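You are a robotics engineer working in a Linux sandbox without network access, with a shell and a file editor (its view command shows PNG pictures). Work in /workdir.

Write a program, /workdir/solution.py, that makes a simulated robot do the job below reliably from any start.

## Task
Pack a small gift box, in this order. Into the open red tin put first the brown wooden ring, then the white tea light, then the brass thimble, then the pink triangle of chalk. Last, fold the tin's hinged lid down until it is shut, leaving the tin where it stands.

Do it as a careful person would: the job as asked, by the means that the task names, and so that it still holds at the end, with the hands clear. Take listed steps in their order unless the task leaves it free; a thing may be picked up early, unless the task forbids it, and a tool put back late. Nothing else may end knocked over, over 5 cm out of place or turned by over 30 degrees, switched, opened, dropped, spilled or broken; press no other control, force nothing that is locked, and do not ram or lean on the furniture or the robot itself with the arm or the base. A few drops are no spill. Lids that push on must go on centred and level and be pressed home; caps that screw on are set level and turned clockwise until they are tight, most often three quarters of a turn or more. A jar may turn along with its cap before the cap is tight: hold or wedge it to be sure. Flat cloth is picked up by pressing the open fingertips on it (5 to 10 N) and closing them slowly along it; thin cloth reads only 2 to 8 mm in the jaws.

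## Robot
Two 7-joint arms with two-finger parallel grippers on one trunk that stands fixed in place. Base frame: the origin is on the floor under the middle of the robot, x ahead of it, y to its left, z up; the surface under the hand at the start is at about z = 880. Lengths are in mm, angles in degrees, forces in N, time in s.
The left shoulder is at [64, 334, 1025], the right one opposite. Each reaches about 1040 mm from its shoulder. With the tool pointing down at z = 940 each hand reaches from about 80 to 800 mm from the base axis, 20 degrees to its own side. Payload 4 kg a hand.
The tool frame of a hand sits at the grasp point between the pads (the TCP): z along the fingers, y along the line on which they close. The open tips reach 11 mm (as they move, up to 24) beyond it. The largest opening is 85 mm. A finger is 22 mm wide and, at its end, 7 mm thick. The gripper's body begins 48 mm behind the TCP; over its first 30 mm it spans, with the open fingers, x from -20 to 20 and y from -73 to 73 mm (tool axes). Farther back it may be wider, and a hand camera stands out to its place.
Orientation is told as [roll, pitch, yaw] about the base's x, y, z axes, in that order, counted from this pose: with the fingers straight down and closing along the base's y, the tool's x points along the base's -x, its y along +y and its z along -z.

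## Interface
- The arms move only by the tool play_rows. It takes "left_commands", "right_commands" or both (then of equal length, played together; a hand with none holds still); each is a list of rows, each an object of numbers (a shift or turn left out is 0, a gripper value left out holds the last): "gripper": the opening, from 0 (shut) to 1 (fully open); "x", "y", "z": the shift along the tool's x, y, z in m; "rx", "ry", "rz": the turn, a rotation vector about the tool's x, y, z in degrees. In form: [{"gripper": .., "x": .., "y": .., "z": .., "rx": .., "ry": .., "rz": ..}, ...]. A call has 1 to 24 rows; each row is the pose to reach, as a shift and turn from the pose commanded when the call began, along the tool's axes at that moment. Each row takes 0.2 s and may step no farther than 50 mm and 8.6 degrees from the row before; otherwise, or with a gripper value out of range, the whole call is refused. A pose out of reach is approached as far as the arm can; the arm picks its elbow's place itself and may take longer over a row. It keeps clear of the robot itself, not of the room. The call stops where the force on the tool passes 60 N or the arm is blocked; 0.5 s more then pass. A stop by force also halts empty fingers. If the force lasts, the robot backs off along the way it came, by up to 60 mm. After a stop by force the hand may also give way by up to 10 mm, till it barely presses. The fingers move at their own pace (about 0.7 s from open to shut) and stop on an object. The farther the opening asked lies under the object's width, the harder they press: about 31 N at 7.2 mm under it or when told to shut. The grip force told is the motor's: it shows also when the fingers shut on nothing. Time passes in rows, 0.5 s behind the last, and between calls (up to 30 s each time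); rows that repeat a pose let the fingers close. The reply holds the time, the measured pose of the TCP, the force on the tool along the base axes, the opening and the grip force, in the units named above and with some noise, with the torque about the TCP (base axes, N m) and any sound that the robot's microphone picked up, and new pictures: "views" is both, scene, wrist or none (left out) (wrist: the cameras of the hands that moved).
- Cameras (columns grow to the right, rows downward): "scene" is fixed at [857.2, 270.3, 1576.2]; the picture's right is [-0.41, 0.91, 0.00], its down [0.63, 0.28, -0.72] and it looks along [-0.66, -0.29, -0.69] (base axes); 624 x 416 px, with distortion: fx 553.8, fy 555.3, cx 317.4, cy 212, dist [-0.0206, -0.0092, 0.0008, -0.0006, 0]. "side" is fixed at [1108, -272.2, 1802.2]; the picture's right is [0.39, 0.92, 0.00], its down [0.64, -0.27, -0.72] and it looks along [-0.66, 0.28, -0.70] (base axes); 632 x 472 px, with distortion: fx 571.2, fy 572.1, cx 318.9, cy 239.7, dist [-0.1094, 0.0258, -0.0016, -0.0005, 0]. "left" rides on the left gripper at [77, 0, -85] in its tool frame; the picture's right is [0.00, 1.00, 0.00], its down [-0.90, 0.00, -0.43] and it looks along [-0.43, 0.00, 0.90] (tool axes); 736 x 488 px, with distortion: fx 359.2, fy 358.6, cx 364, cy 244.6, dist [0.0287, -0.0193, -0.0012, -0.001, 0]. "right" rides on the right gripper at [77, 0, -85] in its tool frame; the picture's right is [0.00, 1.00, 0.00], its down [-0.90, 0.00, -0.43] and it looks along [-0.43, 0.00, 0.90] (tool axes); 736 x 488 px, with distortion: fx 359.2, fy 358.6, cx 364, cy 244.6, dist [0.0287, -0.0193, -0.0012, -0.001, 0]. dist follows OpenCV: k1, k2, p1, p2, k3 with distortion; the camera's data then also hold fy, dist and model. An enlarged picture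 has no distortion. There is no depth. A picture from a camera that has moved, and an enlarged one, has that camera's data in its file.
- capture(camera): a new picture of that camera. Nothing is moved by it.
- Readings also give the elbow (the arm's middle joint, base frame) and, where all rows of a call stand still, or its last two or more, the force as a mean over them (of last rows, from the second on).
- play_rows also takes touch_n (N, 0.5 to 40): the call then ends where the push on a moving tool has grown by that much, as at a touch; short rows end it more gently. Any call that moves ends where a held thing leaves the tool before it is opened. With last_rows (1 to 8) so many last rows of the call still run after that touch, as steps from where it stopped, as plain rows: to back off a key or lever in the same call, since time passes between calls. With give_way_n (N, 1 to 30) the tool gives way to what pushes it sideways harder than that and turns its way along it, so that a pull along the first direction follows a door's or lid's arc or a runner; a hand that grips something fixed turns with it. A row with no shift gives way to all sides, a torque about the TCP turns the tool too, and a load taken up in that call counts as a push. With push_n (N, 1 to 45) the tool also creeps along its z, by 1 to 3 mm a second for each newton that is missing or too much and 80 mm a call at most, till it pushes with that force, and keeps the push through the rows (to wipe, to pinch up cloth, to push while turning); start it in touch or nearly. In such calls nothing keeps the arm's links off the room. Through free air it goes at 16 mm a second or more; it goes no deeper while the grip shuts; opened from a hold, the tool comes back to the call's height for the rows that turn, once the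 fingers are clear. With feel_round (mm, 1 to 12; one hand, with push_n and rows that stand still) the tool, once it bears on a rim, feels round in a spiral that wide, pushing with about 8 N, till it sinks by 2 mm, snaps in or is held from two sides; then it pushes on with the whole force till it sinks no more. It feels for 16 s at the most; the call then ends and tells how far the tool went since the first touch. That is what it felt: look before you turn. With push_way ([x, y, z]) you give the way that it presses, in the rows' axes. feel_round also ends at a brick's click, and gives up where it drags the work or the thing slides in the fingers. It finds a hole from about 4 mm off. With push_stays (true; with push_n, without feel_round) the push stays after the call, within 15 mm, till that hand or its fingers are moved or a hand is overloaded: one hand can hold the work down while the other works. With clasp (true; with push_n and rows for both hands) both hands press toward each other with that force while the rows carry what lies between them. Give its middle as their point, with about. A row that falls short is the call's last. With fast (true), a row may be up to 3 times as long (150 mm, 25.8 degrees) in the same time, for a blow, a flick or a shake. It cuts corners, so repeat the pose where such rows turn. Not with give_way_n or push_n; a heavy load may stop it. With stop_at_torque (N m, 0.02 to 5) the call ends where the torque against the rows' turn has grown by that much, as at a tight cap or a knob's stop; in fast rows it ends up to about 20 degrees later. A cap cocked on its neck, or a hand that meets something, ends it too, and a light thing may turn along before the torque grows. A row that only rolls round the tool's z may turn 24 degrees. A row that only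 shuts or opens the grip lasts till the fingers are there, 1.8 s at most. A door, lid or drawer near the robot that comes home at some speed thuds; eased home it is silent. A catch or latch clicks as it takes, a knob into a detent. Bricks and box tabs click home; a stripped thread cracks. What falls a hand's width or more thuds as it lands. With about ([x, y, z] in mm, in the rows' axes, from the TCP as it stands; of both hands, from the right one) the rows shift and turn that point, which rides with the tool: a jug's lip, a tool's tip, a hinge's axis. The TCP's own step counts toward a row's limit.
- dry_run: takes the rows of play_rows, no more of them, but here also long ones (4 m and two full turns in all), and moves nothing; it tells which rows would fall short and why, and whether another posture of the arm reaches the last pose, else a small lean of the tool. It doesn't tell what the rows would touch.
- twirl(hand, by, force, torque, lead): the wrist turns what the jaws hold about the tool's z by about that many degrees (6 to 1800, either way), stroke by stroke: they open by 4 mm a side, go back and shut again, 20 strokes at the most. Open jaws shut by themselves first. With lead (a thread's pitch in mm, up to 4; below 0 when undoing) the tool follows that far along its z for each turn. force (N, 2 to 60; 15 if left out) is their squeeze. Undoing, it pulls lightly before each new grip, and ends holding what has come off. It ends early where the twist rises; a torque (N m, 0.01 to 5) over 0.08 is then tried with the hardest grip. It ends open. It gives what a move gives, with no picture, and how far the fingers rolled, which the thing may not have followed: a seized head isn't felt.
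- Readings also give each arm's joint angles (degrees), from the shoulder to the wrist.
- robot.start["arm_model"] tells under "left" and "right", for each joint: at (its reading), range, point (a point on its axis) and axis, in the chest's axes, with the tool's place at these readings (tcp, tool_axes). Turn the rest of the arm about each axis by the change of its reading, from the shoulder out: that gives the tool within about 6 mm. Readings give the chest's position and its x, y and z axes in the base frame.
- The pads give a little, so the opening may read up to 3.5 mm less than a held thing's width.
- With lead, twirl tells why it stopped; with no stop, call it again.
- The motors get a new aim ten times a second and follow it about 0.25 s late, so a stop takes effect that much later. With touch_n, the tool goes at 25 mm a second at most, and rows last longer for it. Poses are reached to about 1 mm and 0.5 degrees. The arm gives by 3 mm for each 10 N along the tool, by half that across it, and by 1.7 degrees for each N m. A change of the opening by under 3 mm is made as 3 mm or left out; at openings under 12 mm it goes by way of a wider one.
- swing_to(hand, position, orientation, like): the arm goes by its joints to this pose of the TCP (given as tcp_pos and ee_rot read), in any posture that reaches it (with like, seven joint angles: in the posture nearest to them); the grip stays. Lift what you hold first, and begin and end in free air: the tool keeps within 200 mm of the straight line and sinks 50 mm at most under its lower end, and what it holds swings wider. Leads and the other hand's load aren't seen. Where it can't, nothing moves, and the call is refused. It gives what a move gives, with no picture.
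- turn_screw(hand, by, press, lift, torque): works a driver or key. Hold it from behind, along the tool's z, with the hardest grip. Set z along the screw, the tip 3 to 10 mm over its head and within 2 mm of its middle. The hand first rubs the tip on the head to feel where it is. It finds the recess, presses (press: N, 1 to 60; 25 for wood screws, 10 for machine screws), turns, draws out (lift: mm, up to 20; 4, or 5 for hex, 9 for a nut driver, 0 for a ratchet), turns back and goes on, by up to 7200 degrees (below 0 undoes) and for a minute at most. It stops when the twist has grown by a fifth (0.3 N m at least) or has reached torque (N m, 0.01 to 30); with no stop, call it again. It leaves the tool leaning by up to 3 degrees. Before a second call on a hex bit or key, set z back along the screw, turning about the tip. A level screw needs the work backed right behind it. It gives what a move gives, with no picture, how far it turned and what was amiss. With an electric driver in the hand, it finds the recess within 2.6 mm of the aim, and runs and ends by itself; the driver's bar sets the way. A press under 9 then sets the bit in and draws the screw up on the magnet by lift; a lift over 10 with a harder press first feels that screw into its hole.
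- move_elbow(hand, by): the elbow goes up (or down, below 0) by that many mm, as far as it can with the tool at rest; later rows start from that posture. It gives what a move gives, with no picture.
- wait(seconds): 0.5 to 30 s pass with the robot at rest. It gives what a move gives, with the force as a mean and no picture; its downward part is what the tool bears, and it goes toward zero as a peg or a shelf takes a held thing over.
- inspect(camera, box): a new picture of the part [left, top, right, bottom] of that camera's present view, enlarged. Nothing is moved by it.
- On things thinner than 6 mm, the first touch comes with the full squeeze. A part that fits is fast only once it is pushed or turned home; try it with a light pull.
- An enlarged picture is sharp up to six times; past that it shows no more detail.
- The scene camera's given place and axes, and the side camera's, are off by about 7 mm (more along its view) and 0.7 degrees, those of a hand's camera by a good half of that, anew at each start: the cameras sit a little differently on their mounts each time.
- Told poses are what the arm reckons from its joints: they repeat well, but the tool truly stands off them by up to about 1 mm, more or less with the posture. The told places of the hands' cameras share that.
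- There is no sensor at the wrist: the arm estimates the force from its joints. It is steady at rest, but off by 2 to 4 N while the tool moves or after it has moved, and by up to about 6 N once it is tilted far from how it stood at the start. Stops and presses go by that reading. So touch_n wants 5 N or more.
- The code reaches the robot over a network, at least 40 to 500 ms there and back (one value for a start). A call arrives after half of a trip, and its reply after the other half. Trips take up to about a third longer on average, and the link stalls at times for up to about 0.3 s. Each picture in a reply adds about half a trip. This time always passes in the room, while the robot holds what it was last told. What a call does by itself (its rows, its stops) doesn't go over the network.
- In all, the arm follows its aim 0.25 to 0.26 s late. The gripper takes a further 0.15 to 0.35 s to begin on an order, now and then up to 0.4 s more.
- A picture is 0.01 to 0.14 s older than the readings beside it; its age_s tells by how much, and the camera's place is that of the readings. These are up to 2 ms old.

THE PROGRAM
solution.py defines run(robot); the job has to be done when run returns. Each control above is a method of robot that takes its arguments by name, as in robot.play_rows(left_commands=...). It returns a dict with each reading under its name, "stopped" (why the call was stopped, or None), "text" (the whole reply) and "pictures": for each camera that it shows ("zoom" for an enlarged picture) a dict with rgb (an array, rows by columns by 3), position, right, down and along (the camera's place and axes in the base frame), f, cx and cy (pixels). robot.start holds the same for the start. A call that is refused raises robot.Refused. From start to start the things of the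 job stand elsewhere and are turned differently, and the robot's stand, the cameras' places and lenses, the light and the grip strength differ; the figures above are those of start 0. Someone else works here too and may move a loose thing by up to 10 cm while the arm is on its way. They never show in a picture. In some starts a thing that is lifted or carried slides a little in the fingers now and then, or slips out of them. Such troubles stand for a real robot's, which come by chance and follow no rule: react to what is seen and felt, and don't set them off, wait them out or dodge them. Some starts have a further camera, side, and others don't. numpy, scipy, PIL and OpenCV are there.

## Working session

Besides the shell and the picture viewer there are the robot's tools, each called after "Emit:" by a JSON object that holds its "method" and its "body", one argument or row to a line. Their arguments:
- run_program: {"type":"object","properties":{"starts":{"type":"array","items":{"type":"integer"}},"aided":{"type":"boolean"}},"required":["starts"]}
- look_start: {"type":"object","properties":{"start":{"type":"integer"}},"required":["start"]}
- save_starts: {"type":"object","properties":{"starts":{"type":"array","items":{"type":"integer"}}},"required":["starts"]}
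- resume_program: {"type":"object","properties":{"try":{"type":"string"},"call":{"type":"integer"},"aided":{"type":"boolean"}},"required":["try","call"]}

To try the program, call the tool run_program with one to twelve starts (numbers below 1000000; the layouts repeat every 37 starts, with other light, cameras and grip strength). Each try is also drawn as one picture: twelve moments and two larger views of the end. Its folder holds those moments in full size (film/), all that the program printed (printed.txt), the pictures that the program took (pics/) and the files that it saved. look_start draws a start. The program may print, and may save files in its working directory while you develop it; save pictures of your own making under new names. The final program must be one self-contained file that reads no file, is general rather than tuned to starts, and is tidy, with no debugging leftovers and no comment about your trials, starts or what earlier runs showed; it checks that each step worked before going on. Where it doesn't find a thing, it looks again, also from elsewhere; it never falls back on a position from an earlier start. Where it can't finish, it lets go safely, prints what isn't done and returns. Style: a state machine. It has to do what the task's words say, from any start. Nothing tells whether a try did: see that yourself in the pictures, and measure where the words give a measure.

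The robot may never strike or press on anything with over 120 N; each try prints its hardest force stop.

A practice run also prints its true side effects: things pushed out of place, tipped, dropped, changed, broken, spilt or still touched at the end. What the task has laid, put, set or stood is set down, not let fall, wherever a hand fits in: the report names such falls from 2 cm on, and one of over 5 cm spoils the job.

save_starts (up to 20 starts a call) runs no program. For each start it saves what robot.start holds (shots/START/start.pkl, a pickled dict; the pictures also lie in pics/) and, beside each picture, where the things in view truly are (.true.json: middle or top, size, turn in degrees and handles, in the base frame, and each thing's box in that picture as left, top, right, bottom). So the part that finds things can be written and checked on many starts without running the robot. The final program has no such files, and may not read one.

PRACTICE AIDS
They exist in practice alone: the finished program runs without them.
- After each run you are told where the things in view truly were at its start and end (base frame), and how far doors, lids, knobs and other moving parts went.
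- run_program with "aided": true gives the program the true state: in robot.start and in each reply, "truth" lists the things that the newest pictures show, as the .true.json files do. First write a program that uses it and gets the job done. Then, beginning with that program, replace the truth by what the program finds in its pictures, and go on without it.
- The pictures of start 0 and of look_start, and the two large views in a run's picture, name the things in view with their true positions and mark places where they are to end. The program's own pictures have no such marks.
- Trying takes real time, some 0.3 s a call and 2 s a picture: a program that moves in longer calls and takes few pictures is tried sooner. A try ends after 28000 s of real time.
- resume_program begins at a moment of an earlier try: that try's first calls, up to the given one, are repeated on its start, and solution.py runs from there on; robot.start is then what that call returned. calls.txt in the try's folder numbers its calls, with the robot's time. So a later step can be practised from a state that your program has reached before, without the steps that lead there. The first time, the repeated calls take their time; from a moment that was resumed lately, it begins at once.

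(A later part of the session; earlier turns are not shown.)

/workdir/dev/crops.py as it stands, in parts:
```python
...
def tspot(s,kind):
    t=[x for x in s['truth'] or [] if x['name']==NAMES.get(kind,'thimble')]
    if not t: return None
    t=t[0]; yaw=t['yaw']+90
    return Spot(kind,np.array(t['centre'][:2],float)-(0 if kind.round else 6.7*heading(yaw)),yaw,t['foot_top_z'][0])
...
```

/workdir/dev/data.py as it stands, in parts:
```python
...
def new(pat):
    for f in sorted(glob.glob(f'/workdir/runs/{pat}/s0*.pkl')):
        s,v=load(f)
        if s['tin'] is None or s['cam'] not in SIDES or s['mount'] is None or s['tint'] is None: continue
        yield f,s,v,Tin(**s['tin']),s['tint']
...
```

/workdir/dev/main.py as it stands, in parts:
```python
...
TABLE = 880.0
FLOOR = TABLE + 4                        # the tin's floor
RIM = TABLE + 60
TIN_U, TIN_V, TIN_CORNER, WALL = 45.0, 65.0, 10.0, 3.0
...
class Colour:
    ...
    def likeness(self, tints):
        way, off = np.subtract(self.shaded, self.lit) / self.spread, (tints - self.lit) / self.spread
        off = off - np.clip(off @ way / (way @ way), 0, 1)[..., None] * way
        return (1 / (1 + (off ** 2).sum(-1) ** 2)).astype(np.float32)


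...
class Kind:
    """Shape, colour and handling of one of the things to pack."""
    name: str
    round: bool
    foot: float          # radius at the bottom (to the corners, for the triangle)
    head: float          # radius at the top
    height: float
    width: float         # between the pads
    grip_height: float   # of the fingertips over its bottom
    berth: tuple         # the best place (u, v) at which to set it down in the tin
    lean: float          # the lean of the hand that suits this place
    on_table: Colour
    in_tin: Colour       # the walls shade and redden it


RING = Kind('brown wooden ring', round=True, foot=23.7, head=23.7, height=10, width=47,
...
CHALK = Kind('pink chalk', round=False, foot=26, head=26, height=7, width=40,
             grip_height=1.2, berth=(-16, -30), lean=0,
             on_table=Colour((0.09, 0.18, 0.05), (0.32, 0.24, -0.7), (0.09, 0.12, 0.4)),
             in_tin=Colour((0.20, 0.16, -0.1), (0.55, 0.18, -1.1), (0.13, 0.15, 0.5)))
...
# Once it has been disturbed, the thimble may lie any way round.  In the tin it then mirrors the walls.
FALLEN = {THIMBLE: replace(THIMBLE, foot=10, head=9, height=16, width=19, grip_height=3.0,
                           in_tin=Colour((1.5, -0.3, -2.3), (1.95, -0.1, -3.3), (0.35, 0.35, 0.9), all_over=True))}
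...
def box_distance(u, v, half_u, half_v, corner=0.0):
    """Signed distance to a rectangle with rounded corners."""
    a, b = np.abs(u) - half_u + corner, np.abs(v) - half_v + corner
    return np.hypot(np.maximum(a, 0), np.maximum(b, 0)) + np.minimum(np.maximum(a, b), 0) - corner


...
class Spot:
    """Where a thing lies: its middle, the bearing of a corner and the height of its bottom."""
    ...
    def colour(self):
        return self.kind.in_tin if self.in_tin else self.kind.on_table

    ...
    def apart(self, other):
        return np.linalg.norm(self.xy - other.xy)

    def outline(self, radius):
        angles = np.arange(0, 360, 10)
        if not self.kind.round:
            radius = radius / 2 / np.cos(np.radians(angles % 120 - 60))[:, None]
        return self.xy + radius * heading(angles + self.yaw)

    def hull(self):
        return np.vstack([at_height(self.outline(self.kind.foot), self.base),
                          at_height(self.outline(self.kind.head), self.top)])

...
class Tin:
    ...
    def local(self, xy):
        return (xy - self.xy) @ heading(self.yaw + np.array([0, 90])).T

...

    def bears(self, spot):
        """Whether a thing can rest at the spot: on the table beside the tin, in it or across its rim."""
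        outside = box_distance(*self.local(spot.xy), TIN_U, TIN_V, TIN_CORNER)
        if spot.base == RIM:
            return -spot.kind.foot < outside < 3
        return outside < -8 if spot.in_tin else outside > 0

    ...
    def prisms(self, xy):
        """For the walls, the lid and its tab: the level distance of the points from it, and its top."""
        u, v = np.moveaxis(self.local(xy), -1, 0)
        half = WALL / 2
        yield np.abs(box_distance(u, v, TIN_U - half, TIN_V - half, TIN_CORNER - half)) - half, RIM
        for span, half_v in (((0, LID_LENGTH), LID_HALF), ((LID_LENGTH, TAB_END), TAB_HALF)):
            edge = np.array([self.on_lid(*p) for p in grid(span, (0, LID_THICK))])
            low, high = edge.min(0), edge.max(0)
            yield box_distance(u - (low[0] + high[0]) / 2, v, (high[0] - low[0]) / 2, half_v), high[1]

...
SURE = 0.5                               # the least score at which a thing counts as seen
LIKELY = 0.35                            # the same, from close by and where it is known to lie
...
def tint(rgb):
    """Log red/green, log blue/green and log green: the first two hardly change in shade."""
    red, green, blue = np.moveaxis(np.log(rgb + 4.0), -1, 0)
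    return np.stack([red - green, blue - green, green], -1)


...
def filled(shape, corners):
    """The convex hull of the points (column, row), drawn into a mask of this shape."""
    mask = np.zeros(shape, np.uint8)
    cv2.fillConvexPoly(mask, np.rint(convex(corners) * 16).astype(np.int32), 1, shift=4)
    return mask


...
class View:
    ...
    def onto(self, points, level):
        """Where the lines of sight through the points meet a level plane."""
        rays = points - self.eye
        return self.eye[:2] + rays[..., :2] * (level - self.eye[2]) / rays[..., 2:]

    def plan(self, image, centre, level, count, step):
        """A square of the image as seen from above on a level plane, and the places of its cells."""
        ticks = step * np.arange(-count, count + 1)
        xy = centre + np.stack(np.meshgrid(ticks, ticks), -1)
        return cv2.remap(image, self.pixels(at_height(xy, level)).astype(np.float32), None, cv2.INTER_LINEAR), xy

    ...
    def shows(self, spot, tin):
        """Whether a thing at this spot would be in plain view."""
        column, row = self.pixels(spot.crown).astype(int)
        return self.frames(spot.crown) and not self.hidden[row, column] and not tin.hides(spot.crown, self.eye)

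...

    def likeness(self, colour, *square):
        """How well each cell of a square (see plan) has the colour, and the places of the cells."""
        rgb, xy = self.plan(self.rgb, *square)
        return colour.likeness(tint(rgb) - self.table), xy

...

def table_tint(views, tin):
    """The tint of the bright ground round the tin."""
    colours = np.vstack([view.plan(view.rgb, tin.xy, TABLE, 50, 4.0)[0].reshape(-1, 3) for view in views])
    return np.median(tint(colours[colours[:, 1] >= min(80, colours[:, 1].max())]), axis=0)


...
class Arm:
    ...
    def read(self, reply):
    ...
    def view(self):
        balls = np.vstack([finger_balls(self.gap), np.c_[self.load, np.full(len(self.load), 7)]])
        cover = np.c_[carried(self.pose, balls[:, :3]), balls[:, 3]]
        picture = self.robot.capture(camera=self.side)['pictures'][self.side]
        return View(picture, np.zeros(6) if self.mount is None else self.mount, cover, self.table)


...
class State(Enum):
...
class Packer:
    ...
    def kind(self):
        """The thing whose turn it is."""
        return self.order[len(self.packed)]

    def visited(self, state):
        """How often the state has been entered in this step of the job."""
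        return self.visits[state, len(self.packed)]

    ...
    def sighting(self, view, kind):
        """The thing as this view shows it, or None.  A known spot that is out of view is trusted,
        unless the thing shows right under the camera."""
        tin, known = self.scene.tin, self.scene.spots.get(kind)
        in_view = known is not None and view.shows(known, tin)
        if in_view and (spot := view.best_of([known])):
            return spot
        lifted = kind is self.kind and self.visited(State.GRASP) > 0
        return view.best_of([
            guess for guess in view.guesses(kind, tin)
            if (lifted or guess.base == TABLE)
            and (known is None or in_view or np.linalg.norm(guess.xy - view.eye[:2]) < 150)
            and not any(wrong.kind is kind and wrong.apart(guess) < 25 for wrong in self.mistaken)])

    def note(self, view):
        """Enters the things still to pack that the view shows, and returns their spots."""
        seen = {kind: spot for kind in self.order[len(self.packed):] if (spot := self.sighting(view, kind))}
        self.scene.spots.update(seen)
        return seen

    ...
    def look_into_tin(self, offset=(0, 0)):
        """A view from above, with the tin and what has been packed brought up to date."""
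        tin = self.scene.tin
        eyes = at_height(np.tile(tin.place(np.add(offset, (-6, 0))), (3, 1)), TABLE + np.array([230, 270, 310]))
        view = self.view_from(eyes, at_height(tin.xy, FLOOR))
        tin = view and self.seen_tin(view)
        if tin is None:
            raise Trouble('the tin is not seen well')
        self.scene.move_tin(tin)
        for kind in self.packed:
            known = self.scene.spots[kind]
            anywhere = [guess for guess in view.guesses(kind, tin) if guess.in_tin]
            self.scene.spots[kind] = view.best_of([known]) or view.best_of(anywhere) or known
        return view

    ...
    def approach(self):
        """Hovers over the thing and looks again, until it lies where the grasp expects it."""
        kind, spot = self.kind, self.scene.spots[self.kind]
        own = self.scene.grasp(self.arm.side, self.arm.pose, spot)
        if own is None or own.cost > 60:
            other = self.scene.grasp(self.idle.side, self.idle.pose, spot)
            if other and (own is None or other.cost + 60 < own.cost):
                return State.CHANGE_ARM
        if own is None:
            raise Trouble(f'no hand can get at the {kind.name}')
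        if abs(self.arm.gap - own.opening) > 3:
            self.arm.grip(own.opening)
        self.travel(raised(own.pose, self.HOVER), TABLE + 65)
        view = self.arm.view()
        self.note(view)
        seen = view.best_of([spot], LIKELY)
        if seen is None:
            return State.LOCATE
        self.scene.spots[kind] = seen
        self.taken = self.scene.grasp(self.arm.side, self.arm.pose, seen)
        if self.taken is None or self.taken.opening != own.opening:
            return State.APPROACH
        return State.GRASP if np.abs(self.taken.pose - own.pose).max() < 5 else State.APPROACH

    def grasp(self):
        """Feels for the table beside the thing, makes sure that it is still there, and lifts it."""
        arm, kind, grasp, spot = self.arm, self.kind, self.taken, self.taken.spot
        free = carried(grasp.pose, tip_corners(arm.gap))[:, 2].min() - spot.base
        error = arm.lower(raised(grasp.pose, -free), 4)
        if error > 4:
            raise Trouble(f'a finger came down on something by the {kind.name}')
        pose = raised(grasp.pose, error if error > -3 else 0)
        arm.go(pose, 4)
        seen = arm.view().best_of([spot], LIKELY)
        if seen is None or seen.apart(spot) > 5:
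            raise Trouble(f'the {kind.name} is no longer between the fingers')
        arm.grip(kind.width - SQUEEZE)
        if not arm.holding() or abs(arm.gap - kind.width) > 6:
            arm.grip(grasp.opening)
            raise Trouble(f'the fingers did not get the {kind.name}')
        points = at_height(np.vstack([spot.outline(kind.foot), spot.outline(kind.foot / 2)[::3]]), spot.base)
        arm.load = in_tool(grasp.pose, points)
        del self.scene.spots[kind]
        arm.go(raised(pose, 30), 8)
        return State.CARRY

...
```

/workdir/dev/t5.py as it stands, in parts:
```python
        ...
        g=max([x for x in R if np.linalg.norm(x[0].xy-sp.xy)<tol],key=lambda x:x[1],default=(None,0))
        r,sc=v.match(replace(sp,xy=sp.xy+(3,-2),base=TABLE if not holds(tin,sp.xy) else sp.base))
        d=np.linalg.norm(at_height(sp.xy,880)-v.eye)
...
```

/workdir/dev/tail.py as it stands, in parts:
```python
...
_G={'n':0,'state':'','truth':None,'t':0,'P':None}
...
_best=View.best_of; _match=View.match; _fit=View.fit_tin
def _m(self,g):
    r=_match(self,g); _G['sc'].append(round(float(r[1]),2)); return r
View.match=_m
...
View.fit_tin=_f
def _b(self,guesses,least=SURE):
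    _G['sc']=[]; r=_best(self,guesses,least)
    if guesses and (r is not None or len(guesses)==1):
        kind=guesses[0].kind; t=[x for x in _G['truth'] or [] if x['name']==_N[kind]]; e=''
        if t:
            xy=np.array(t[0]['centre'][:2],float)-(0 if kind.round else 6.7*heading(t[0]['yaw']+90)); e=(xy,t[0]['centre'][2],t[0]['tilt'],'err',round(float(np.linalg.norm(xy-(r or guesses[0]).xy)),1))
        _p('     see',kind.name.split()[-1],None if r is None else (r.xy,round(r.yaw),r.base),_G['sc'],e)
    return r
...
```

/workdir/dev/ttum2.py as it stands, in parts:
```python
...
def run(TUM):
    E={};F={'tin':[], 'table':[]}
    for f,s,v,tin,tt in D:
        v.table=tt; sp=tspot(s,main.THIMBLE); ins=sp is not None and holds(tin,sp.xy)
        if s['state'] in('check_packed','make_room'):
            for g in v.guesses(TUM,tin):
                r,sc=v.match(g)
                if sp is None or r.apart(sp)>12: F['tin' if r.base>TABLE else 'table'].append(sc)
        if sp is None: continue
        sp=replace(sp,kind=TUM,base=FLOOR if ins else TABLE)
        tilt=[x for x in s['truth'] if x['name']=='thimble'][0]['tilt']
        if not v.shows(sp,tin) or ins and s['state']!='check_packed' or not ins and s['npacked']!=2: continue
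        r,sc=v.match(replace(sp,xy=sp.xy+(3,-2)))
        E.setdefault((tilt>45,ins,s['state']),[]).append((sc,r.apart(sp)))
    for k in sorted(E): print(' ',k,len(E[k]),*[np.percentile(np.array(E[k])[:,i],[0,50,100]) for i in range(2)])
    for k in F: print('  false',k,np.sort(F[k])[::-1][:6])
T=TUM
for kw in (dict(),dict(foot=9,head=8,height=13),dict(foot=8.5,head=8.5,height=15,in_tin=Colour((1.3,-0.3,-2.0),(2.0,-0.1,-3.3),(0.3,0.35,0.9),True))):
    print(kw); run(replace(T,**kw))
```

View /workdir/dev/m1.png

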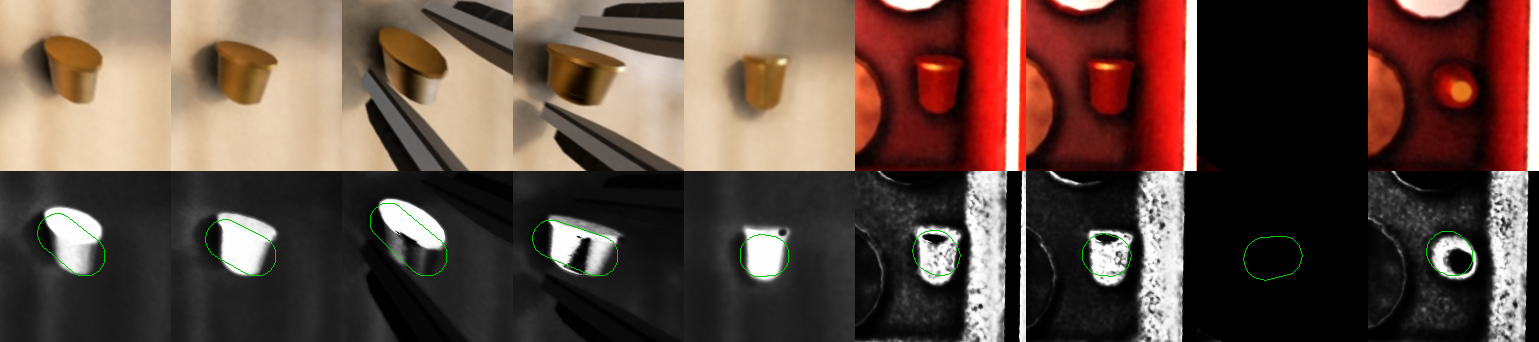

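```bash
cd /workdir/dev; python - <<'E'
s=open('main.py').read()
def rep(a,b,n=1):
    global s
    assert s.count(a)==n,(s.count(a),a)
    s=s.replace(a,b)
rep('''    in_tin: Colour       # the walls shade and redden it
''','''    in_tin: Colour       # the walls shade and redden it
    slack: float = 0.0   # by how much its outline may differ from this shape
''')
rep("foot=10, head=9, height=16, width=19, grip_height=3.0,","foot=10, head=9, height=17, width=19, grip_height=3.0, slack=3.0,")
a=s.index("    def likeness(self, colour, *square):"); b=s.index("def table_tint(")
s=s[:a]+'''    def likeness(self, spot, tin, level, count, step):
        """How well each cell of a square round the spot has the thing's colour, and the places of the cells."""
        rgb, xy = self.plan(self.rgb, spot.xy, level, count, step)
        image = spot.colour.likeness(tint(rgb) - self.table)
        if spot.in_tin:
            image[tin.outside(xy) > -WALL] = 0
        return image, xy

    def guesses(self, kind, tin):
        """Spots, on the table, in the tin and on its rim, where a patch of the thing's colour stands out."""
        spots = []
        for base, count, step in ((TABLE, 160, 2.5), (FLOOR, 60, 1.5), (RIM, 60, 2.0)):
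            blank = Spot(kind, tin.xy, base=base)
            image, xy = self.likeness(blank, tin, base + kind.height * 0.8, count, step)
            size = (kind.width if blank.colour.all_over else min(kind.width, 1.8 * kind.head)) / step
            response = cv2.GaussianBlur(image, (0, 0), size / 4) - cv2.GaussianBlur(image, (0, 0), size / 1.5)
            peaks = (response > 0.15) & (response == cv2.dilate(response, np.ones((11, 11))))
            found = (replace(blank, xy=at) for at in xy[peaks][np.argsort(-response[peaks])])
            spots += itertools.islice((spot for spot in found if tin.bears(spot) and self.shows(spot, tin)), 3)
        return spots

    def template(self, spot, half, step):
        """Weights that add up to 1 on the thing's top, and to -1 on a band round the whole thing."""
        size, slack = (2 * half + 1,) * 2, spot.kind.slack
        whole = filled(size, (self.onto(spot.hull(), spot.top) - spot.xy) / step + half)
        depth, gap = (step * cv2.distanceTransform(mask, cv2.DIST_L2, 3) for mask in (whole, 1 - whole))
        face = filled(size, (spot.outline(spot.kind.head - 1) - spot.xy) / step + half)
        if spot.colour.all_over:
            face = depth > slack
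        band = (gap > slack) & (gap < slack + 6)
        return (face / face.sum() - band / band.sum()).astype(np.float32)

    def match(self, spot, tin):
        """The thing's true spot near this one, and a score that is 1 for a perfect match."""
        score = 0.0
        for step, search, turns in ((1.5, 9, np.arange(0, 120, 10)), (0.5, 6, np.arange(-6, 7, 1.5))):
            half = int((min(np.abs(self.onto(spot.hull(), spot.top) - spot.xy).max(), 60) + 10) / step)
            image, xy = self.likeness(spot, tin, spot.top, half + search, step)
            results = []
            for turn in (0,) if spot.kind.round else turns:
                turned = replace(spot, yaw=spot.yaw + turn)
                response = cv2.matchTemplate(image, self.template(turned, half, step), cv2.TM_CCORR)
                weights = np.maximum(response - response.max() + 0.03, 0)[..., None]
                middle = (xy[half:-half, half:-half] * weights).sum((0, 1)) / weights.sum()
                results.append((response.max(), replace(turned, xy=middle)))
            score, spot = max(results, key=lambda result: result[0])
        return spot, score

    def best_of(self, guesses, tin, least=SURE):
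        """The best match at any of the guesses, or None if none is good."""
        matches = (self.match(guess, tin) for guess in guesses)
        spot, score = max(matches, key=lambda match: match[1], default=(None, 0))
        return spot if score > least else None


'''+s[b:]
rep('''        outside = box_distance(*self.local(spot.xy), TIN_U, TIN_V, TIN_CORNER)
''','''        outside = self.outside(spot.xy)
''')
rep('''    def bears(self, spot):''','''    def outside(self, xy):
        """How far the points lie outside the walls' outer face (below 0: inside it)."""
        return box_distance(*np.moveaxis(self.local(xy), -1, 0), TIN_U, TIN_V, TIN_CORNER)

    def bears(self, spot):''')
rep('''        half = WALL / 2
        yield np.abs(box_distance(u, v, TIN_U - half, TIN_V - half, TIN_CORNER - half)) - half, RIM
''','''        yield np.abs(self.outside(xy) + WALL / 2) - WALL / 2, RIM
''')
a=s.index("        if in_view and (spot := view.best_of([known])):"); b=s.index("    def note(self, view):")
s=s[:a]+'''        if in_view and (spot := view.best_of([known], tin)):
            return spot
        lifted = kind is self.kind and self.visited(State.GRASP) > 0
        guesses = [guess for guess in view.guesses(kind, tin)
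                   if (lifted or guess.base == TABLE)
                   and (known is None or in_view or np.linalg.norm(guess.xy - view.eye[:2]) < 150)
                   and not any(wrong.kind is kind and wrong.apart(guess) < 25 for wrong in self.mistaken)]
        return view.best_of(guesses, tin)

'''+s[b:]
rep("view.best_of([known]) or view.best_of(anywhere) or known","view.best_of([known], tin) or view.best_of(anywhere, tin) or known")
rep("seen = view.best_of([spot], LIKELY)","seen = view.best_of([spot], self.scene.tin, LIKELY)")
rep("seen = arm.view().best_of([spot], LIKELY)","seen = arm.view().best_of([spot], self.scene.tin, LIKELY)")
rep("seen.apart(spot) > 5:","seen.apart(spot) > 5 + kind.slack:")
open('main.py','w').write(s)
t=open('tail.py').read()
t=t.replace("def _m(self,g):\n    r=_match(self,g)","def _m(self,g,tin):\n    r=_match(self,g,tin)").replace("def _b(self,guesses,least=SURE):\n    _G['sc']=[]; r=_best(self,guesses,least)","def _b(self,guesses,tin,least=SURE):\n    _G['sc']=[]; r=_best(self,guesses,tin,least)")
open('tail.py','w').write(t)
import re
for f in ('t5.py','ttum2.py'):
    x=open(f).read(); x=x.replace("v.match(g)","v.match(g,tin)").replace("(3,-2)))","(3,-2)),tin)").replace("else sp.base))","else sp.base),tin)"); open(f,'w').write(x)
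x=open('ttum2.py').read(); x=x[:x.index('for kw in')]+"for kw in (dict(),dict(slack=2.0),dict(height=19)):\n    print(kw); run(replace(T,**kw))\n"; open('ttum2.py','w').write(x)
E
python ttum2.py; python - <<'E'
import sys; sys.path.insert(0,'/workdir/dev')
from data import *
np.set_printoptions(precision=1,suppress=True,linewidth=200)
for f,s,v,tin,tt in new('010_start9'):
    if s['npacked']==3 and 33<=int(f.split('/s0')[-1][:2])<=38:
        v.table=tt; print(f[-24:],tspot(s,CHALK).xy,tspot(s,CHALK).yaw%120,[(r.xy,r.yaw%120,r.base,round(float(sc),2)) for r,sc in (v.match(g,tin) for g in v.guesses(CHALK,tin))])
E
```

```text
{}
  (False, False, 'approach') 16 [0.65 0.75 0.86] [0.27 0.83 1.43]
  (False, False, 'grasp') 11 [0.53 0.63 0.81] [0.6  2.59 5.07]
  (False, False, 'locate') 14 [0.79 0.83 0.86] [0.37 0.78 1.85]
  (False, False, 'search') 1 [0.81 0.81 0.81] [3.39 3.39 3.39]
  (False, True, 'check_packed') 9 [0.37 0.41 0.49] [0.71 2.14 4.14]
  (True, False, 'approach') 5 [0.62 0.62 0.66] [3.16 4.64 6.96]
  (True, False, 'grasp') 3 [0.52 0.55 0.66] [3.61 3.85 8.15]
  (True, False, 'locate') 6 [0.76 0.79 0.81] [0.62 1.61 3.06]
  (True, True, 'check_packed') 6 [0.56 0.69 0.76] [0.76 1.64 3.75]
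  false tin [0.57 0.57 0.43 0.41 0.4  0.39]
  false table []
{'slack': 2.0}
  (False, False, 'approach') 16 [0.65 0.74 0.84] [0.13 0.63 1.35]
  (False, False, 'grasp') 11 [0.5  0.58 0.74] [0.13 2.34 4.31]
  (False, False, 'locate') 14 [0.77 0.8  0.83] [0.37 0.78 1.8 ]
  (False, False, 'search') 1 [0.79 0.79 0.79] [3.37 3.37 3.37]
  (False, True, 'check_packed') 9 [0.4  0.45 0.5 ] [0.48 1.21 2.22]
  (True, False, 'approach') 5 [0.56 0.57 0.59] [2.77 3.56 5.86]
  (True, False, 'grasp') 3 [0.47 0.5  0.56] [2.71 2.95 7.01]
  (True, False, 'locate') 6 [0.69 0.73 0.76] [1.   1.93 2.79]
  (True, True, 'check_packed') 6 [0.55 0.6  0.68] [0.53 1.02 1.63]
  false tin [0.48 0.47 0.39 0.37 0.36 0.35]
  false table []
{'height': 19}
  (False, False, 'approach') 16 [0.65 0.75 0.86] [0.26 1.03 2.26]
  (False, False, 'grasp') 11 [0.54 0.62 0.78] [0.55 1.56 2.73]
  (False, False, 'locate') 14 [0.79 0.83 0.86] [0.51 0.89 2.05]
  (False, False, 'search') 1 [0.81 0.81 0.81] [2.57 2.57 2.57]
  (False, True, 'check_packed') 9 [0.36 0.4  0.48] [0.63 2.07 4.21]
  (True, False, 'approach') 5 [0.58 0.59 0.62] [5.09 5.93 7.94]
  (True, False, 'grasp') 3 [0.48 0.5  0.59] [4.42 5.08 8.82]
  (True, False, 'locate') 6 [0.75 0.79 0.81] [0.84 1.84 3.03]
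  (True, True, 'check_packed') 6 [0.54 0.67 0.73] [1.32 1.82 3.66]
  false tin [0.54 0.54 0.43 0.41 0.4  0.38]
  false table [0.28]
33_check_packed_left.pkl [459.2   8.7] 28.0 [(array([458. ,  10.2]), np.float64(28.5), 940.0, 0.94)]
rt9/s034_locate_left.pkl [459.2   8.7] 28.0 [(array([471.9, -70.7]), np.float64(0.0), 884.0, 0.25), (array([468.7,   5. ]), np.float64(0.0), 884.0, 0.22), (array([458.4,   9.2]), np.float64(28.5), 940.0, 0.93)]
rt9/s035_locate_left.pkl [459.2   8.7] 28.0 [(array([456.7,  10.7]), np.float64(30.0), 940.0, 0.77)]
rt9/s036_locate_left.pkl [459.2   8.7] 28.0 [(array([472.6, -50.1]), np.float64(3.0), 884.0, 0.46), (array([470.4,  -0.7]), np.float64(28.5), 884.0, 0.38), (array([458.7,   9.5]), np.float64(28.5), 940.0, 0.94)]
rt9/s037_locate_left.pkl [459.2   8.7] 28.0 [(array([473. , -63.6]), np.float64(11.5), 884.0, 0.44), (array([472.9, -18.4]), np.float64(30.0), 884.0, 0.43), (array([459. ,   8.8]), np.float64(28.5), 940.0, 0.96)]
```

```bash
cd /workdir/dev; ls; wc -l main.py; sed -n 1,420p main.py
```

```text
base.py
build.sh
col.py
collect.py
crop.py
crops.py
cstat.py
ctx.py
data.py
gr.py
lg.py
m1.png
m2.png
main.py
main_v1.py
mo.py
mont.py
mounts.pkl
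mv.py
ov.py
pix.pkl
summ.py
t2.py
t3.py
t4.py
t5.py
tail.py
tfit.py
tinfit.py
tlay.py
tlk.py
tmir.py
tplan.py
tsee.py
ttum.py
ttum2.py
1297 main.py
"""Pack the gift tin: ring, tea light, thimble and chalk go in, then the lid is folded shut.

The job is a state machine (class Packer).  It rests on three layers: a model of the hand and of
what stands on the table, a planner that tests poses and routes against that model, and the
finding of things in pictures.

Lengths are in mm, angles in degrees.  A pose is [x, y, z, lean, roll, yaw] of a TCP: lean tips
the hand toward its camera, roll tips it along the line on which the fingers close.  In the tin's
own frame, u points from its middle to the hinge and v runs along the hinge.
"""
import itertools
from collections import Counter
from dataclasses import dataclass, field, replace
from enum import Enum, auto

import cv2
import numpy as np
from scipy.optimize import least_squares
from scipy.spatial.transform import Rotation

# ---------------------------------------------------------------------------- the things

TABLE = 880.0
FLOOR = TABLE + 4                        # the tin's floor
RIM = TABLE + 60
TIN_U, TIN_V, TIN_CORNER, WALL = 45.0, 65.0, 10.0, 3.0
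HINGE_U = 47.0
LID_LENGTH, LID_HALF, LID_THICK = 94.0, 66.0, 5.5
TAB_END, TAB_HALF = 111.0, 17.0          # the metal tab on the lid's free edge


@dataclass(frozen=True)
class Colour:
    """A range of tints (see tint), less the table's: from lit to shaded, give or take the spread."""
    lit: tuple
    shaded: tuple
    spread: tuple
    all_over: bool = False               # the sides have it too, not only the top

    def likeness(self, tints):
        way, off = np.subtract(self.shaded, self.lit) / self.spread, (tints - self.lit) / self.spread
        off = off - np.clip(off @ way / (way @ way), 0, 1)[..., None] * way
        return (1 / (1 + (off ** 2).sum(-1) ** 2)).astype(np.float32)


@dataclass(frozen=True)
class Kind:
    """Shape, colour and handling of one of the things to pack."""
    name: str
    round: bool
    foot: float          # radius at the bottom (to the corners, for the triangle)
    head: float          # radius at the top
    height: float
    width: float         # between the pads
    grip_height: float   # of the fingertips over its bottom
    berth: tuple         # the best place (u, v) at which to set it down in the tin
    lean: float          # the lean of the hand that suits this place
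    on_table: Colour
    in_tin: Colour       # the walls shade and redden it
    slack: float = 0.0   # by how much its outline may differ from this shape


RING = Kind('brown wooden ring', round=True, foot=23.7, head=23.7, height=10, width=47,
            grip_height=2.5, berth=(-15, 10), lean=0,
            on_table=Colour((0.29, -0.15, -0.3), (0.58, -0.28, -0.9), (0.12, 0.14, 0.35)),
            in_tin=Colour((0.40, -0.20, -0.6), (0.80, -0.38, -1.7), (0.20, 0.22, 0.55)))
TEA_LIGHT = Kind('white tea light', round=True, foot=19, head=18.5, height=15, width=37.5,
                 grip_height=3.0, berth=(20, -24), lean=14,
                 on_table=Colour((-0.085, 0.135, 0.3), (-0.07, 0.13, -0.25), (0.065, 0.07, 0.25)),
                 in_tin=Colour((-0.05, 0.12, 0.0), (0.12, 0.05, -1.0), (0.13, 0.14, 0.5)))
THIMBLE = Kind('brass thimble', round=True, foot=9.5, head=5.5, height=21, width=17,
               grip_height=4.0, berth=(27, 28), lean=20,
               on_table=Colour((0.05, -0.42, 0.0), (0.48, -1.2, -1.4), (0.25, 0.27, 0.8), all_over=True),
               in_tin=Colour((0.05, -0.42, 0.1), (0.60, -1.0, -1.5), (0.30, 0.33, 0.7)))
CHALK = Kind('pink chalk', round=False, foot=26, head=26, height=7, width=40,
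             grip_height=1.2, berth=(-16, -30), lean=0,
             on_table=Colour((0.09, 0.18, 0.05), (0.32, 0.24, -0.7), (0.09, 0.12, 0.4)),
             in_tin=Colour((0.20, 0.16, -0.1), (0.55, 0.18, -1.1), (0.13, 0.15, 0.5)))
ORDER = (RING, TEA_LIGHT, THIMBLE, CHALK)
# Once it has been disturbed, the thimble may lie any way round.  In the tin it then mirrors the walls.
FALLEN = {THIMBLE: replace(THIMBLE, foot=10, head=9, height=17, width=19, grip_height=3.0, slack=3.0,
                           in_tin=Colour((1.5, -0.3, -2.3), (1.95, -0.1, -3.3), (0.35, 0.35, 0.9), all_over=True))}


def heading(angle):
    """Unit vectors in the plane at these angles."""
    return np.stack([np.cos(np.radians(angle)), np.sin(np.radians(angle))], -1)


def at_height(xy, z):
    xy = np.asarray(xy, float)
    return np.concatenate([xy, np.broadcast_to(z, xy.shape[:-1])[..., None]], -1)


def wrap(angle, period=360):
    return (angle + period / 2) % period - period / 2


def grid(*values):
    """All combinations of the values, one in each row."""
    return np.stack(np.meshgrid(*values, indexing='ij'), -1).reshape(-1, len(values)).astype(float)


def box_distance(u, v, half_u, half_v, corner=0.0):
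    """Signed distance to a rectangle with rounded corners."""
    a, b = np.abs(u) - half_u + corner, np.abs(v) - half_v + corner
    return np.hypot(np.maximum(a, 0), np.maximum(b, 0)) + np.minimum(np.maximum(a, b), 0) - corner


@dataclass
class Spot:
    """Where a thing lies: its middle, the bearing of a corner and the height of its bottom."""
    kind: Kind
    xy: np.ndarray
    yaw: float = 0.0
    base: float = TABLE

    @property
    def top(self):
        return self.base + self.kind.height

    @property
    def in_tin(self):
        return TABLE < self.base < RIM

    @property
    def colour(self):
        return self.kind.in_tin if self.in_tin else self.kind.on_table

    @property
    def crown(self):
        """The middle of its top."""
        return at_height(self.xy, self.top)

    def apart(self, other):
        return np.linalg.norm(self.xy - other.xy)

    def outline(self, radius):
        angles = np.arange(0, 360, 10)
        if not self.kind.round:
            radius = radius / 2 / np.cos(np.radians(angles % 120 - 60))[:, None]
        return self.xy + radius * heading(angles + self.yaw)

    def hull(self):
        return np.vstack([at_height(self.outline(self.kind.foot), self.base),
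                          at_height(self.outline(self.kind.head), self.top)])

    def distance(self, xy):
        offset = xy - self.xy
        if self.kind.round:
            return np.hypot(offset[..., 0], offset[..., 1]) - self.kind.foot
        return (offset @ heading(self.yaw + np.array([60, 180, 300])).T).max(-1) - self.kind.foot / 2


@dataclass
class Tin:
    x: float
    y: float
    yaw: float
    lid: float

    @property
    def xy(self):
        return np.array([self.x, self.y])

    def local(self, xy):
        return (xy - self.xy) @ heading(self.yaw + np.array([0, 90])).T

    def place(self, uv):
        return self.xy + np.asarray(uv) @ heading(self.yaw + np.array([0, 90]))

    def outside(self, xy):
        """How far the points lie outside the walls' outer face (below 0: inside it)."""
        return box_distance(*np.moveaxis(self.local(xy), -1, 0), TIN_U, TIN_V, TIN_CORNER)

    def bears(self, spot):
        """Whether a thing can rest at the spot: on the table beside the tin, in it or across its rim."""
        outside = self.outside(spot.xy)
        if spot.base == RIM:
            return -spot.kind.foot < outside < 3
        return outside < -8 if spot.in_tin else outside > 0

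    def hides(self, point, eye):
        """Whether the walls or the lid stand between the point and the eye."""
        ray = np.linspace(point, eye, 400)
        return any(np.any((distance < 0.5) & (ray[:, 2] < top)) for distance, top in self.prisms(ray[:, :2]))

    def prisms(self, xy):
        """For the walls, the lid and its tab: the level distance of the points from it, and its top."""
        u, v = np.moveaxis(self.local(xy), -1, 0)
        yield np.abs(self.outside(xy) + WALL / 2) - WALL / 2, RIM
        for span, half_v in (((0, LID_LENGTH), LID_HALF), ((LID_LENGTH, TAB_END), TAB_HALF)):
            edge = np.array([self.on_lid(*p) for p in grid(span, (0, LID_THICK))])
            low, high = edge.min(0), edge.max(0)
            yield box_distance(u - (low[0] + high[0]) / 2, v, (high[0] - low[0]) / 2, half_v), high[1]

    def on_lid(self, along, out):
        """(u, z) of the point that lies so far along the lid and so far out from its inner face."""
        cos, sin = heading(self.lid)
        return np.array([HINGE_U - along * cos + out * sin, RIM + along * sin + out * cos])

    def hulls(self):
        """Corner points of the body and of the lid, each a convex solid."""
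        arc = (TIN_U - TIN_CORNER, TIN_V - TIN_CORNER) + TIN_CORNER * heading(np.arange(0, 91, 15))
        outline = self.place(np.vstack([arc * s for s in itertools.product((1, -1), repeat=2)]))
        body = np.vstack([at_height(outline, TABLE + 2), at_height(outline, RIM - 0.5)])
        lid = np.array([(*self.on_lid(along, out), side * (LID_HALF - a))
                        for a, b, c in 1.5 - 1.5 * np.eye(3) for side in (1, -1)
                        for along in (2 + b, LID_LENGTH - b) for out in (0.5 + c, LID_THICK - c)])
        return body, at_height(self.place(lid[:, [0, 2]]), lid[:, 1])


# ---------------------------------------------------------------------------- hand and arm

DOWN = np.diag([-1.0, 1.0, -1.0])        # the tool's axes with the fingers straight down
OPEN = 85.0
EYE = np.array([77.0, 0.0, -85.0])       # the hand camera, in the tool frame
EYE_TILT = 25.5
SIDES = {'left': 1, 'right': -1}
SHOULDER = np.array([62.0, 334.0, 1025.0])
UPPER_ARM, FOREARM, WRIST_TO_TCP = 420.6, 314.4, 310.0
NO_LOAD = np.zeros((0, 3))
PARK = np.array([230.0, 450.0, 1210.0, 0.0, 0.0, 60.0])


def axes_of(poses):
    angles = np.asarray(poses, float)[..., 3:] * (-1, 1, 1)
    return Rotation.from_euler('yxz', angles, degrees=True).as_matrix() @ DOWN


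def carried(poses, points):
    """Base coordinates of points in the tool frame, for each of the poses."""
    return poses[..., None, :3] + points @ np.swapaxes(axes_of(poses), -1, -2)


def in_tool(pose, points):
    return (points - pose[:3]) @ axes_of(pose)


def raised(poses, by):
    return poses + np.multiply.outer(by, (0, 0, 1, 0, 0, 0))


def tip_reach(gap):
    """How far the fingertips stand beyond the TCP: they move on an arc."""
    return np.sqrt(57.5 ** 2 - (gap / 2 - 5.5) ** 2) - 33.5


def tip_corners(gap):
    return grid((-11, 11), (-gap / 2 - 7, gap / 2 + 7), (tip_reach(gap),))


def finger_balls(gap):
    """Rows [x, y, z, radius] of balls that fill both fingers and their linkage."""
    inner, tip = gap / 2, tip_reach(gap)
    swing = np.arctan2(tip + 33.5, inner - 5.9) - np.arctan2(44, 37)
    knuckle, heel, root = (inner + 7.3, tip - 44.5), (inner + 25.3, tip - 51), (13.2, -78.1)
    crank = (30.6 + 31.8 * np.cos(swing - 0.13), -84.1 + 31.8 * np.sin(swing - 0.13))
    balls = [grid((-7.5, 0, 7.5), (inner + 3.5,), tip - np.arange(3, 39, 7), (3.5,)),      # pad
             grid((-8, 0, 8), (inner + 9.5,), tip - np.arange(11, 40, 7), (3,))]             # its backing
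    for start, end, count, half in ((knuckle, heel, 4, 7.5), (heel, crank, 8, 9), (knuckle, root, 5, 11)):
        balls += [grid((-half, half), (y,), (z,), (6,)) for y, z in np.linspace(start, end, count)]
    balls = np.vstack(balls)
    return np.vstack([balls, balls * (1, -1, 1, 1)])


BODY_BALLS = np.vstack([
    grid((-10, 10), (-30, -10, 10, 30), (-58, -72), (10,)),                    # palm
    np.c_[32 * heading(np.arange(0, 360, 30)), np.full((12, 2), (-86, 8))],    # flange
    grid((0,), (0,), (-124, -150, -180, -220, -260), (46,)),                   # wrist
    grid((-49,), (-12, 0, 12), (-85, -101, -118), (6,)),                       # connector
    grid((55, 78, 103), (-8, 8), (-83, -108), (9,)),                           # camera
    grid((42, 67), (-36, 0, 36), (-126, -154), (13,))])                        # vision module


def hand_balls(gap, load=NO_LOAD, play=0.0):
    """The whole hand, with the points (tool frame) of what it holds, give or take the play."""
    return np.vstack([finger_balls(gap), BODY_BALLS, np.c_[load, np.full(len(load), play)]])


def free_yaw(side, poses):
    """The yaw at which the last joint stands in the middle of its range."""
    wrist = poses[..., :3] - WRIST_TO_TCP * axes_of(poses)[..., 2] - SHOULDER * (1, SIDES[side], 1)
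    return np.degrees(np.arctan2(wrist[..., 1], wrist[..., 0])) + 180 * SIDES[side]


def reachable(side, poses, spare=0.0):
    """Whether the arm, with its elbow up, reaches the poses within its joints' limits."""
    tool = axes_of(poses)[..., 2]
    wrist = poses[..., :3] - WRIST_TO_TCP * tool - SHOULDER * (1, SIDES[side], 1)
    span, level = np.linalg.norm(wrist, axis=-1), np.hypot(wrist[..., 0], wrist[..., 1])
    cos = (span ** 2 + FOREARM ** 2 - UPPER_ARM ** 2) / (2 * span * FOREARM)
    slope = np.arctan2(wrist[..., 2], level) - np.arccos(np.clip(cos, -1, 1))
    forearm = at_height(wrist[..., :2] * (np.cos(slope) / level)[..., None], np.sin(slope))
    bend = np.degrees(np.arccos(np.clip((forearm * tool).sum(-1), -1, 1)))
    return ((span < 722 - spare) & (level > 110 + spare) & (bend < 116 - spare / 4)
            & (np.abs(poses[..., 5] - free_yaw(side, poses)) < 176 - spare))


# ---------------------------------------------------------------------------- planning

ROUTE_MARGIN = 12.0
SQUEEZE = 4.0                            # the opening asked lies so far under a thing's width: chalk is brittle
RELEASE = 6.0                            # and so far over it, when it is let go in the tin


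class Trouble(Exception):
    """A step did not go as planned."""


def cheapest(poses, costs, allowed):
    """Index of the cheapest pose that passes the test, or None."""
    order = np.argsort(costs, kind='stable')
    for start in range(0, len(order), 200):
        batch = order[start:start + 200]
        good = batch[allowed(poses[batch])]
        if len(good):
            return good[0]
    return None


def interpolate(corners):
    """Closely spaced poses along the straight lines through the corners."""
    path = [np.array(corners[:1], float)]
    for a, b in zip(corners, corners[1:]):
        count = int(max(np.linalg.norm(b[:3] - a[:3]) / 4, np.abs(b[3:] - a[3:]).max() / 1.5)) + 1
        path.append(np.linspace(a, b, count + 1)[1:])
    return np.vstack(path)


def travel_of(path):
    """For each step of a path, the most that a point of the hand moves."""
    probes = carried(path, np.array([[0, 60, 20], [0, -60, 20], [110, 0, -90], [-55, 0, -120]]))
    return np.linalg.norm(np.diff(probes, axis=0), axis=-1).max(-1)


@dataclass
class Grasp:
    spot: Spot
    pose: np.ndarray
    opening: float
    cost: float


@dataclass
class Scene:
    """What stands on the table.  Each obstacle is an upright prism, so up is always safe."""
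    tin: Tin = None
    spots: dict = field(default_factory=dict)

    def without(self, *kinds):
        return Scene(self.tin, {k: s for k, s in self.spots.items() if k not in kinds})

    def prisms(self, xy):
        """For each obstacle: the level distance of the points from it, and its top."""
        for spot in self.spots.values():
            yield spot.distance(xy), spot.top
        if self.tin is not None:
            yield from self.tin.prisms(xy)

    def move_tin(self, tin):
        """Enters a new place for the tin, and for what lies in it."""
        for kind, spot in self.spots.items():
            if spot.base > TABLE:
                self.spots[kind] = replace(spot, xy=tin.place(self.tin.local(spot.xy)))
        self.tin = tin

    def clearance(self, poses, balls):
        """The least distance between the balls and the obstacles, for each pose."""
        points = carried(poses, balls[:, :3])
        least = np.full(points.shape[:-1], 1000.0)
        for distance, top in self.prisms(points[..., :2]):
            least = np.minimum(least, np.hypot(np.maximum(distance, 0), np.maximum(points[..., 2] - top, 0)))
        return (least - balls[:, 3]).min(-1)

    def lift_needed(self, poses, balls, margin=ROUTE_MARGIN):
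        """How far each pose has to rise to pass over everything with the margin (one, or one each)."""
        points, room = carried(poses, balls[:, :3]), np.add.outer(margin, balls[:, 3])
        lowest = np.broadcast_to(TABLE + room, points.shape[:-1])
        for distance, top in self.prisms(points[..., :2]):
            square = room ** 2 - np.maximum(distance, 0) ** 2
            lowest = np.where(square > 0, np.maximum(lowest, top + np.sqrt(np.abs(square))), lowest)
        return np.maximum((lowest - points[..., 2]).max(-1), 0)

    def route(self, side, start, goal, balls, least_z):
        """A path that rises straight up, crosses over or round the obstacles, and ends over the goal."""
        middle = (start + goal) / 2
        ways = [[start, goal]]
        if self.tin is not None:
            front, left, right = self.tin.place([(-130, 0), (-20, 160), (-20, -160)])
            for xy in (front, left, right):
                ways += [[start, np.r_[xy, middle[2], turn[3:]], goal] for turn in (start, middle, goal)]
        for yaw in (start[5], middle[5], goal[5]):
            away = np.radians(free_yaw(side, middle) - 180 - yaw)
            ways.append([start, np.r_[middle[:3], 20 * np.cos(away), 20 * np.sin(away), yaw], goal])
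        at_start, at_goal = np.maximum(self.clearance(np.array([start, goal]), balls) - 0.5, 2)
        best, best_cost = None, np.inf
        for way in ways:
            path = interpolate(way)
            run = np.r_[0, np.cumsum(travel_of(path))]
            path[1:-1, 2] = max(min(start[2], goal[2]), least_z)
            margin = np.minimum(at_start + run / 4, at_goal + (run[-1] - run) / 4)
            z = path[:, 2] + self.lift_needed(path, balls, np.minimum(margin, ROUTE_MARGIN))
            path[:, 2] = (z - 1.5 * np.abs(run[:, None] - run)).max(1)
            cost = run[-1] + 3 * (path[:, 2].max() - middle[2]) + 2000 * np.mean(~reachable(side, path))
            if cost < best_cost:
                best, best_cost = path, cost
        return np.vstack([interpolate([start, best[0]]), best])

    def vantage(self, side, now, eyes, target, gap):
        """A pose that puts the hand camera at one of the eyes, with the target well in view."""
        eyes = np.atleast_2d(eyes)
        options = grid(range(len(eyes)), (-10, 0, 10, 20), (-15, 0, 15), SIDES[side] * np.arange(-45, 331, 15))
        choice, poses = options[:, 0].astype(int), np.c_[np.zeros((len(options), 3)), options[:, 1:]]
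        axes = axes_of(poses)
        poses[:, :3] = eyes[choice] - axes @ EYE
        sight = np.einsum('ni,nij->nj', target - eyes[choice], axes)
        under = np.degrees(np.arctan2(-sight[:, 0], sight[:, 2])) - EYE_TILT
        aside = np.degrees(np.arctan2(sight[:, 1], sight[:, 2]))
        costs = (np.abs(poses[:, 5] - now[5]) / 12 + np.hypot(poses[:, 3], poses[:, 4]) / 4
```

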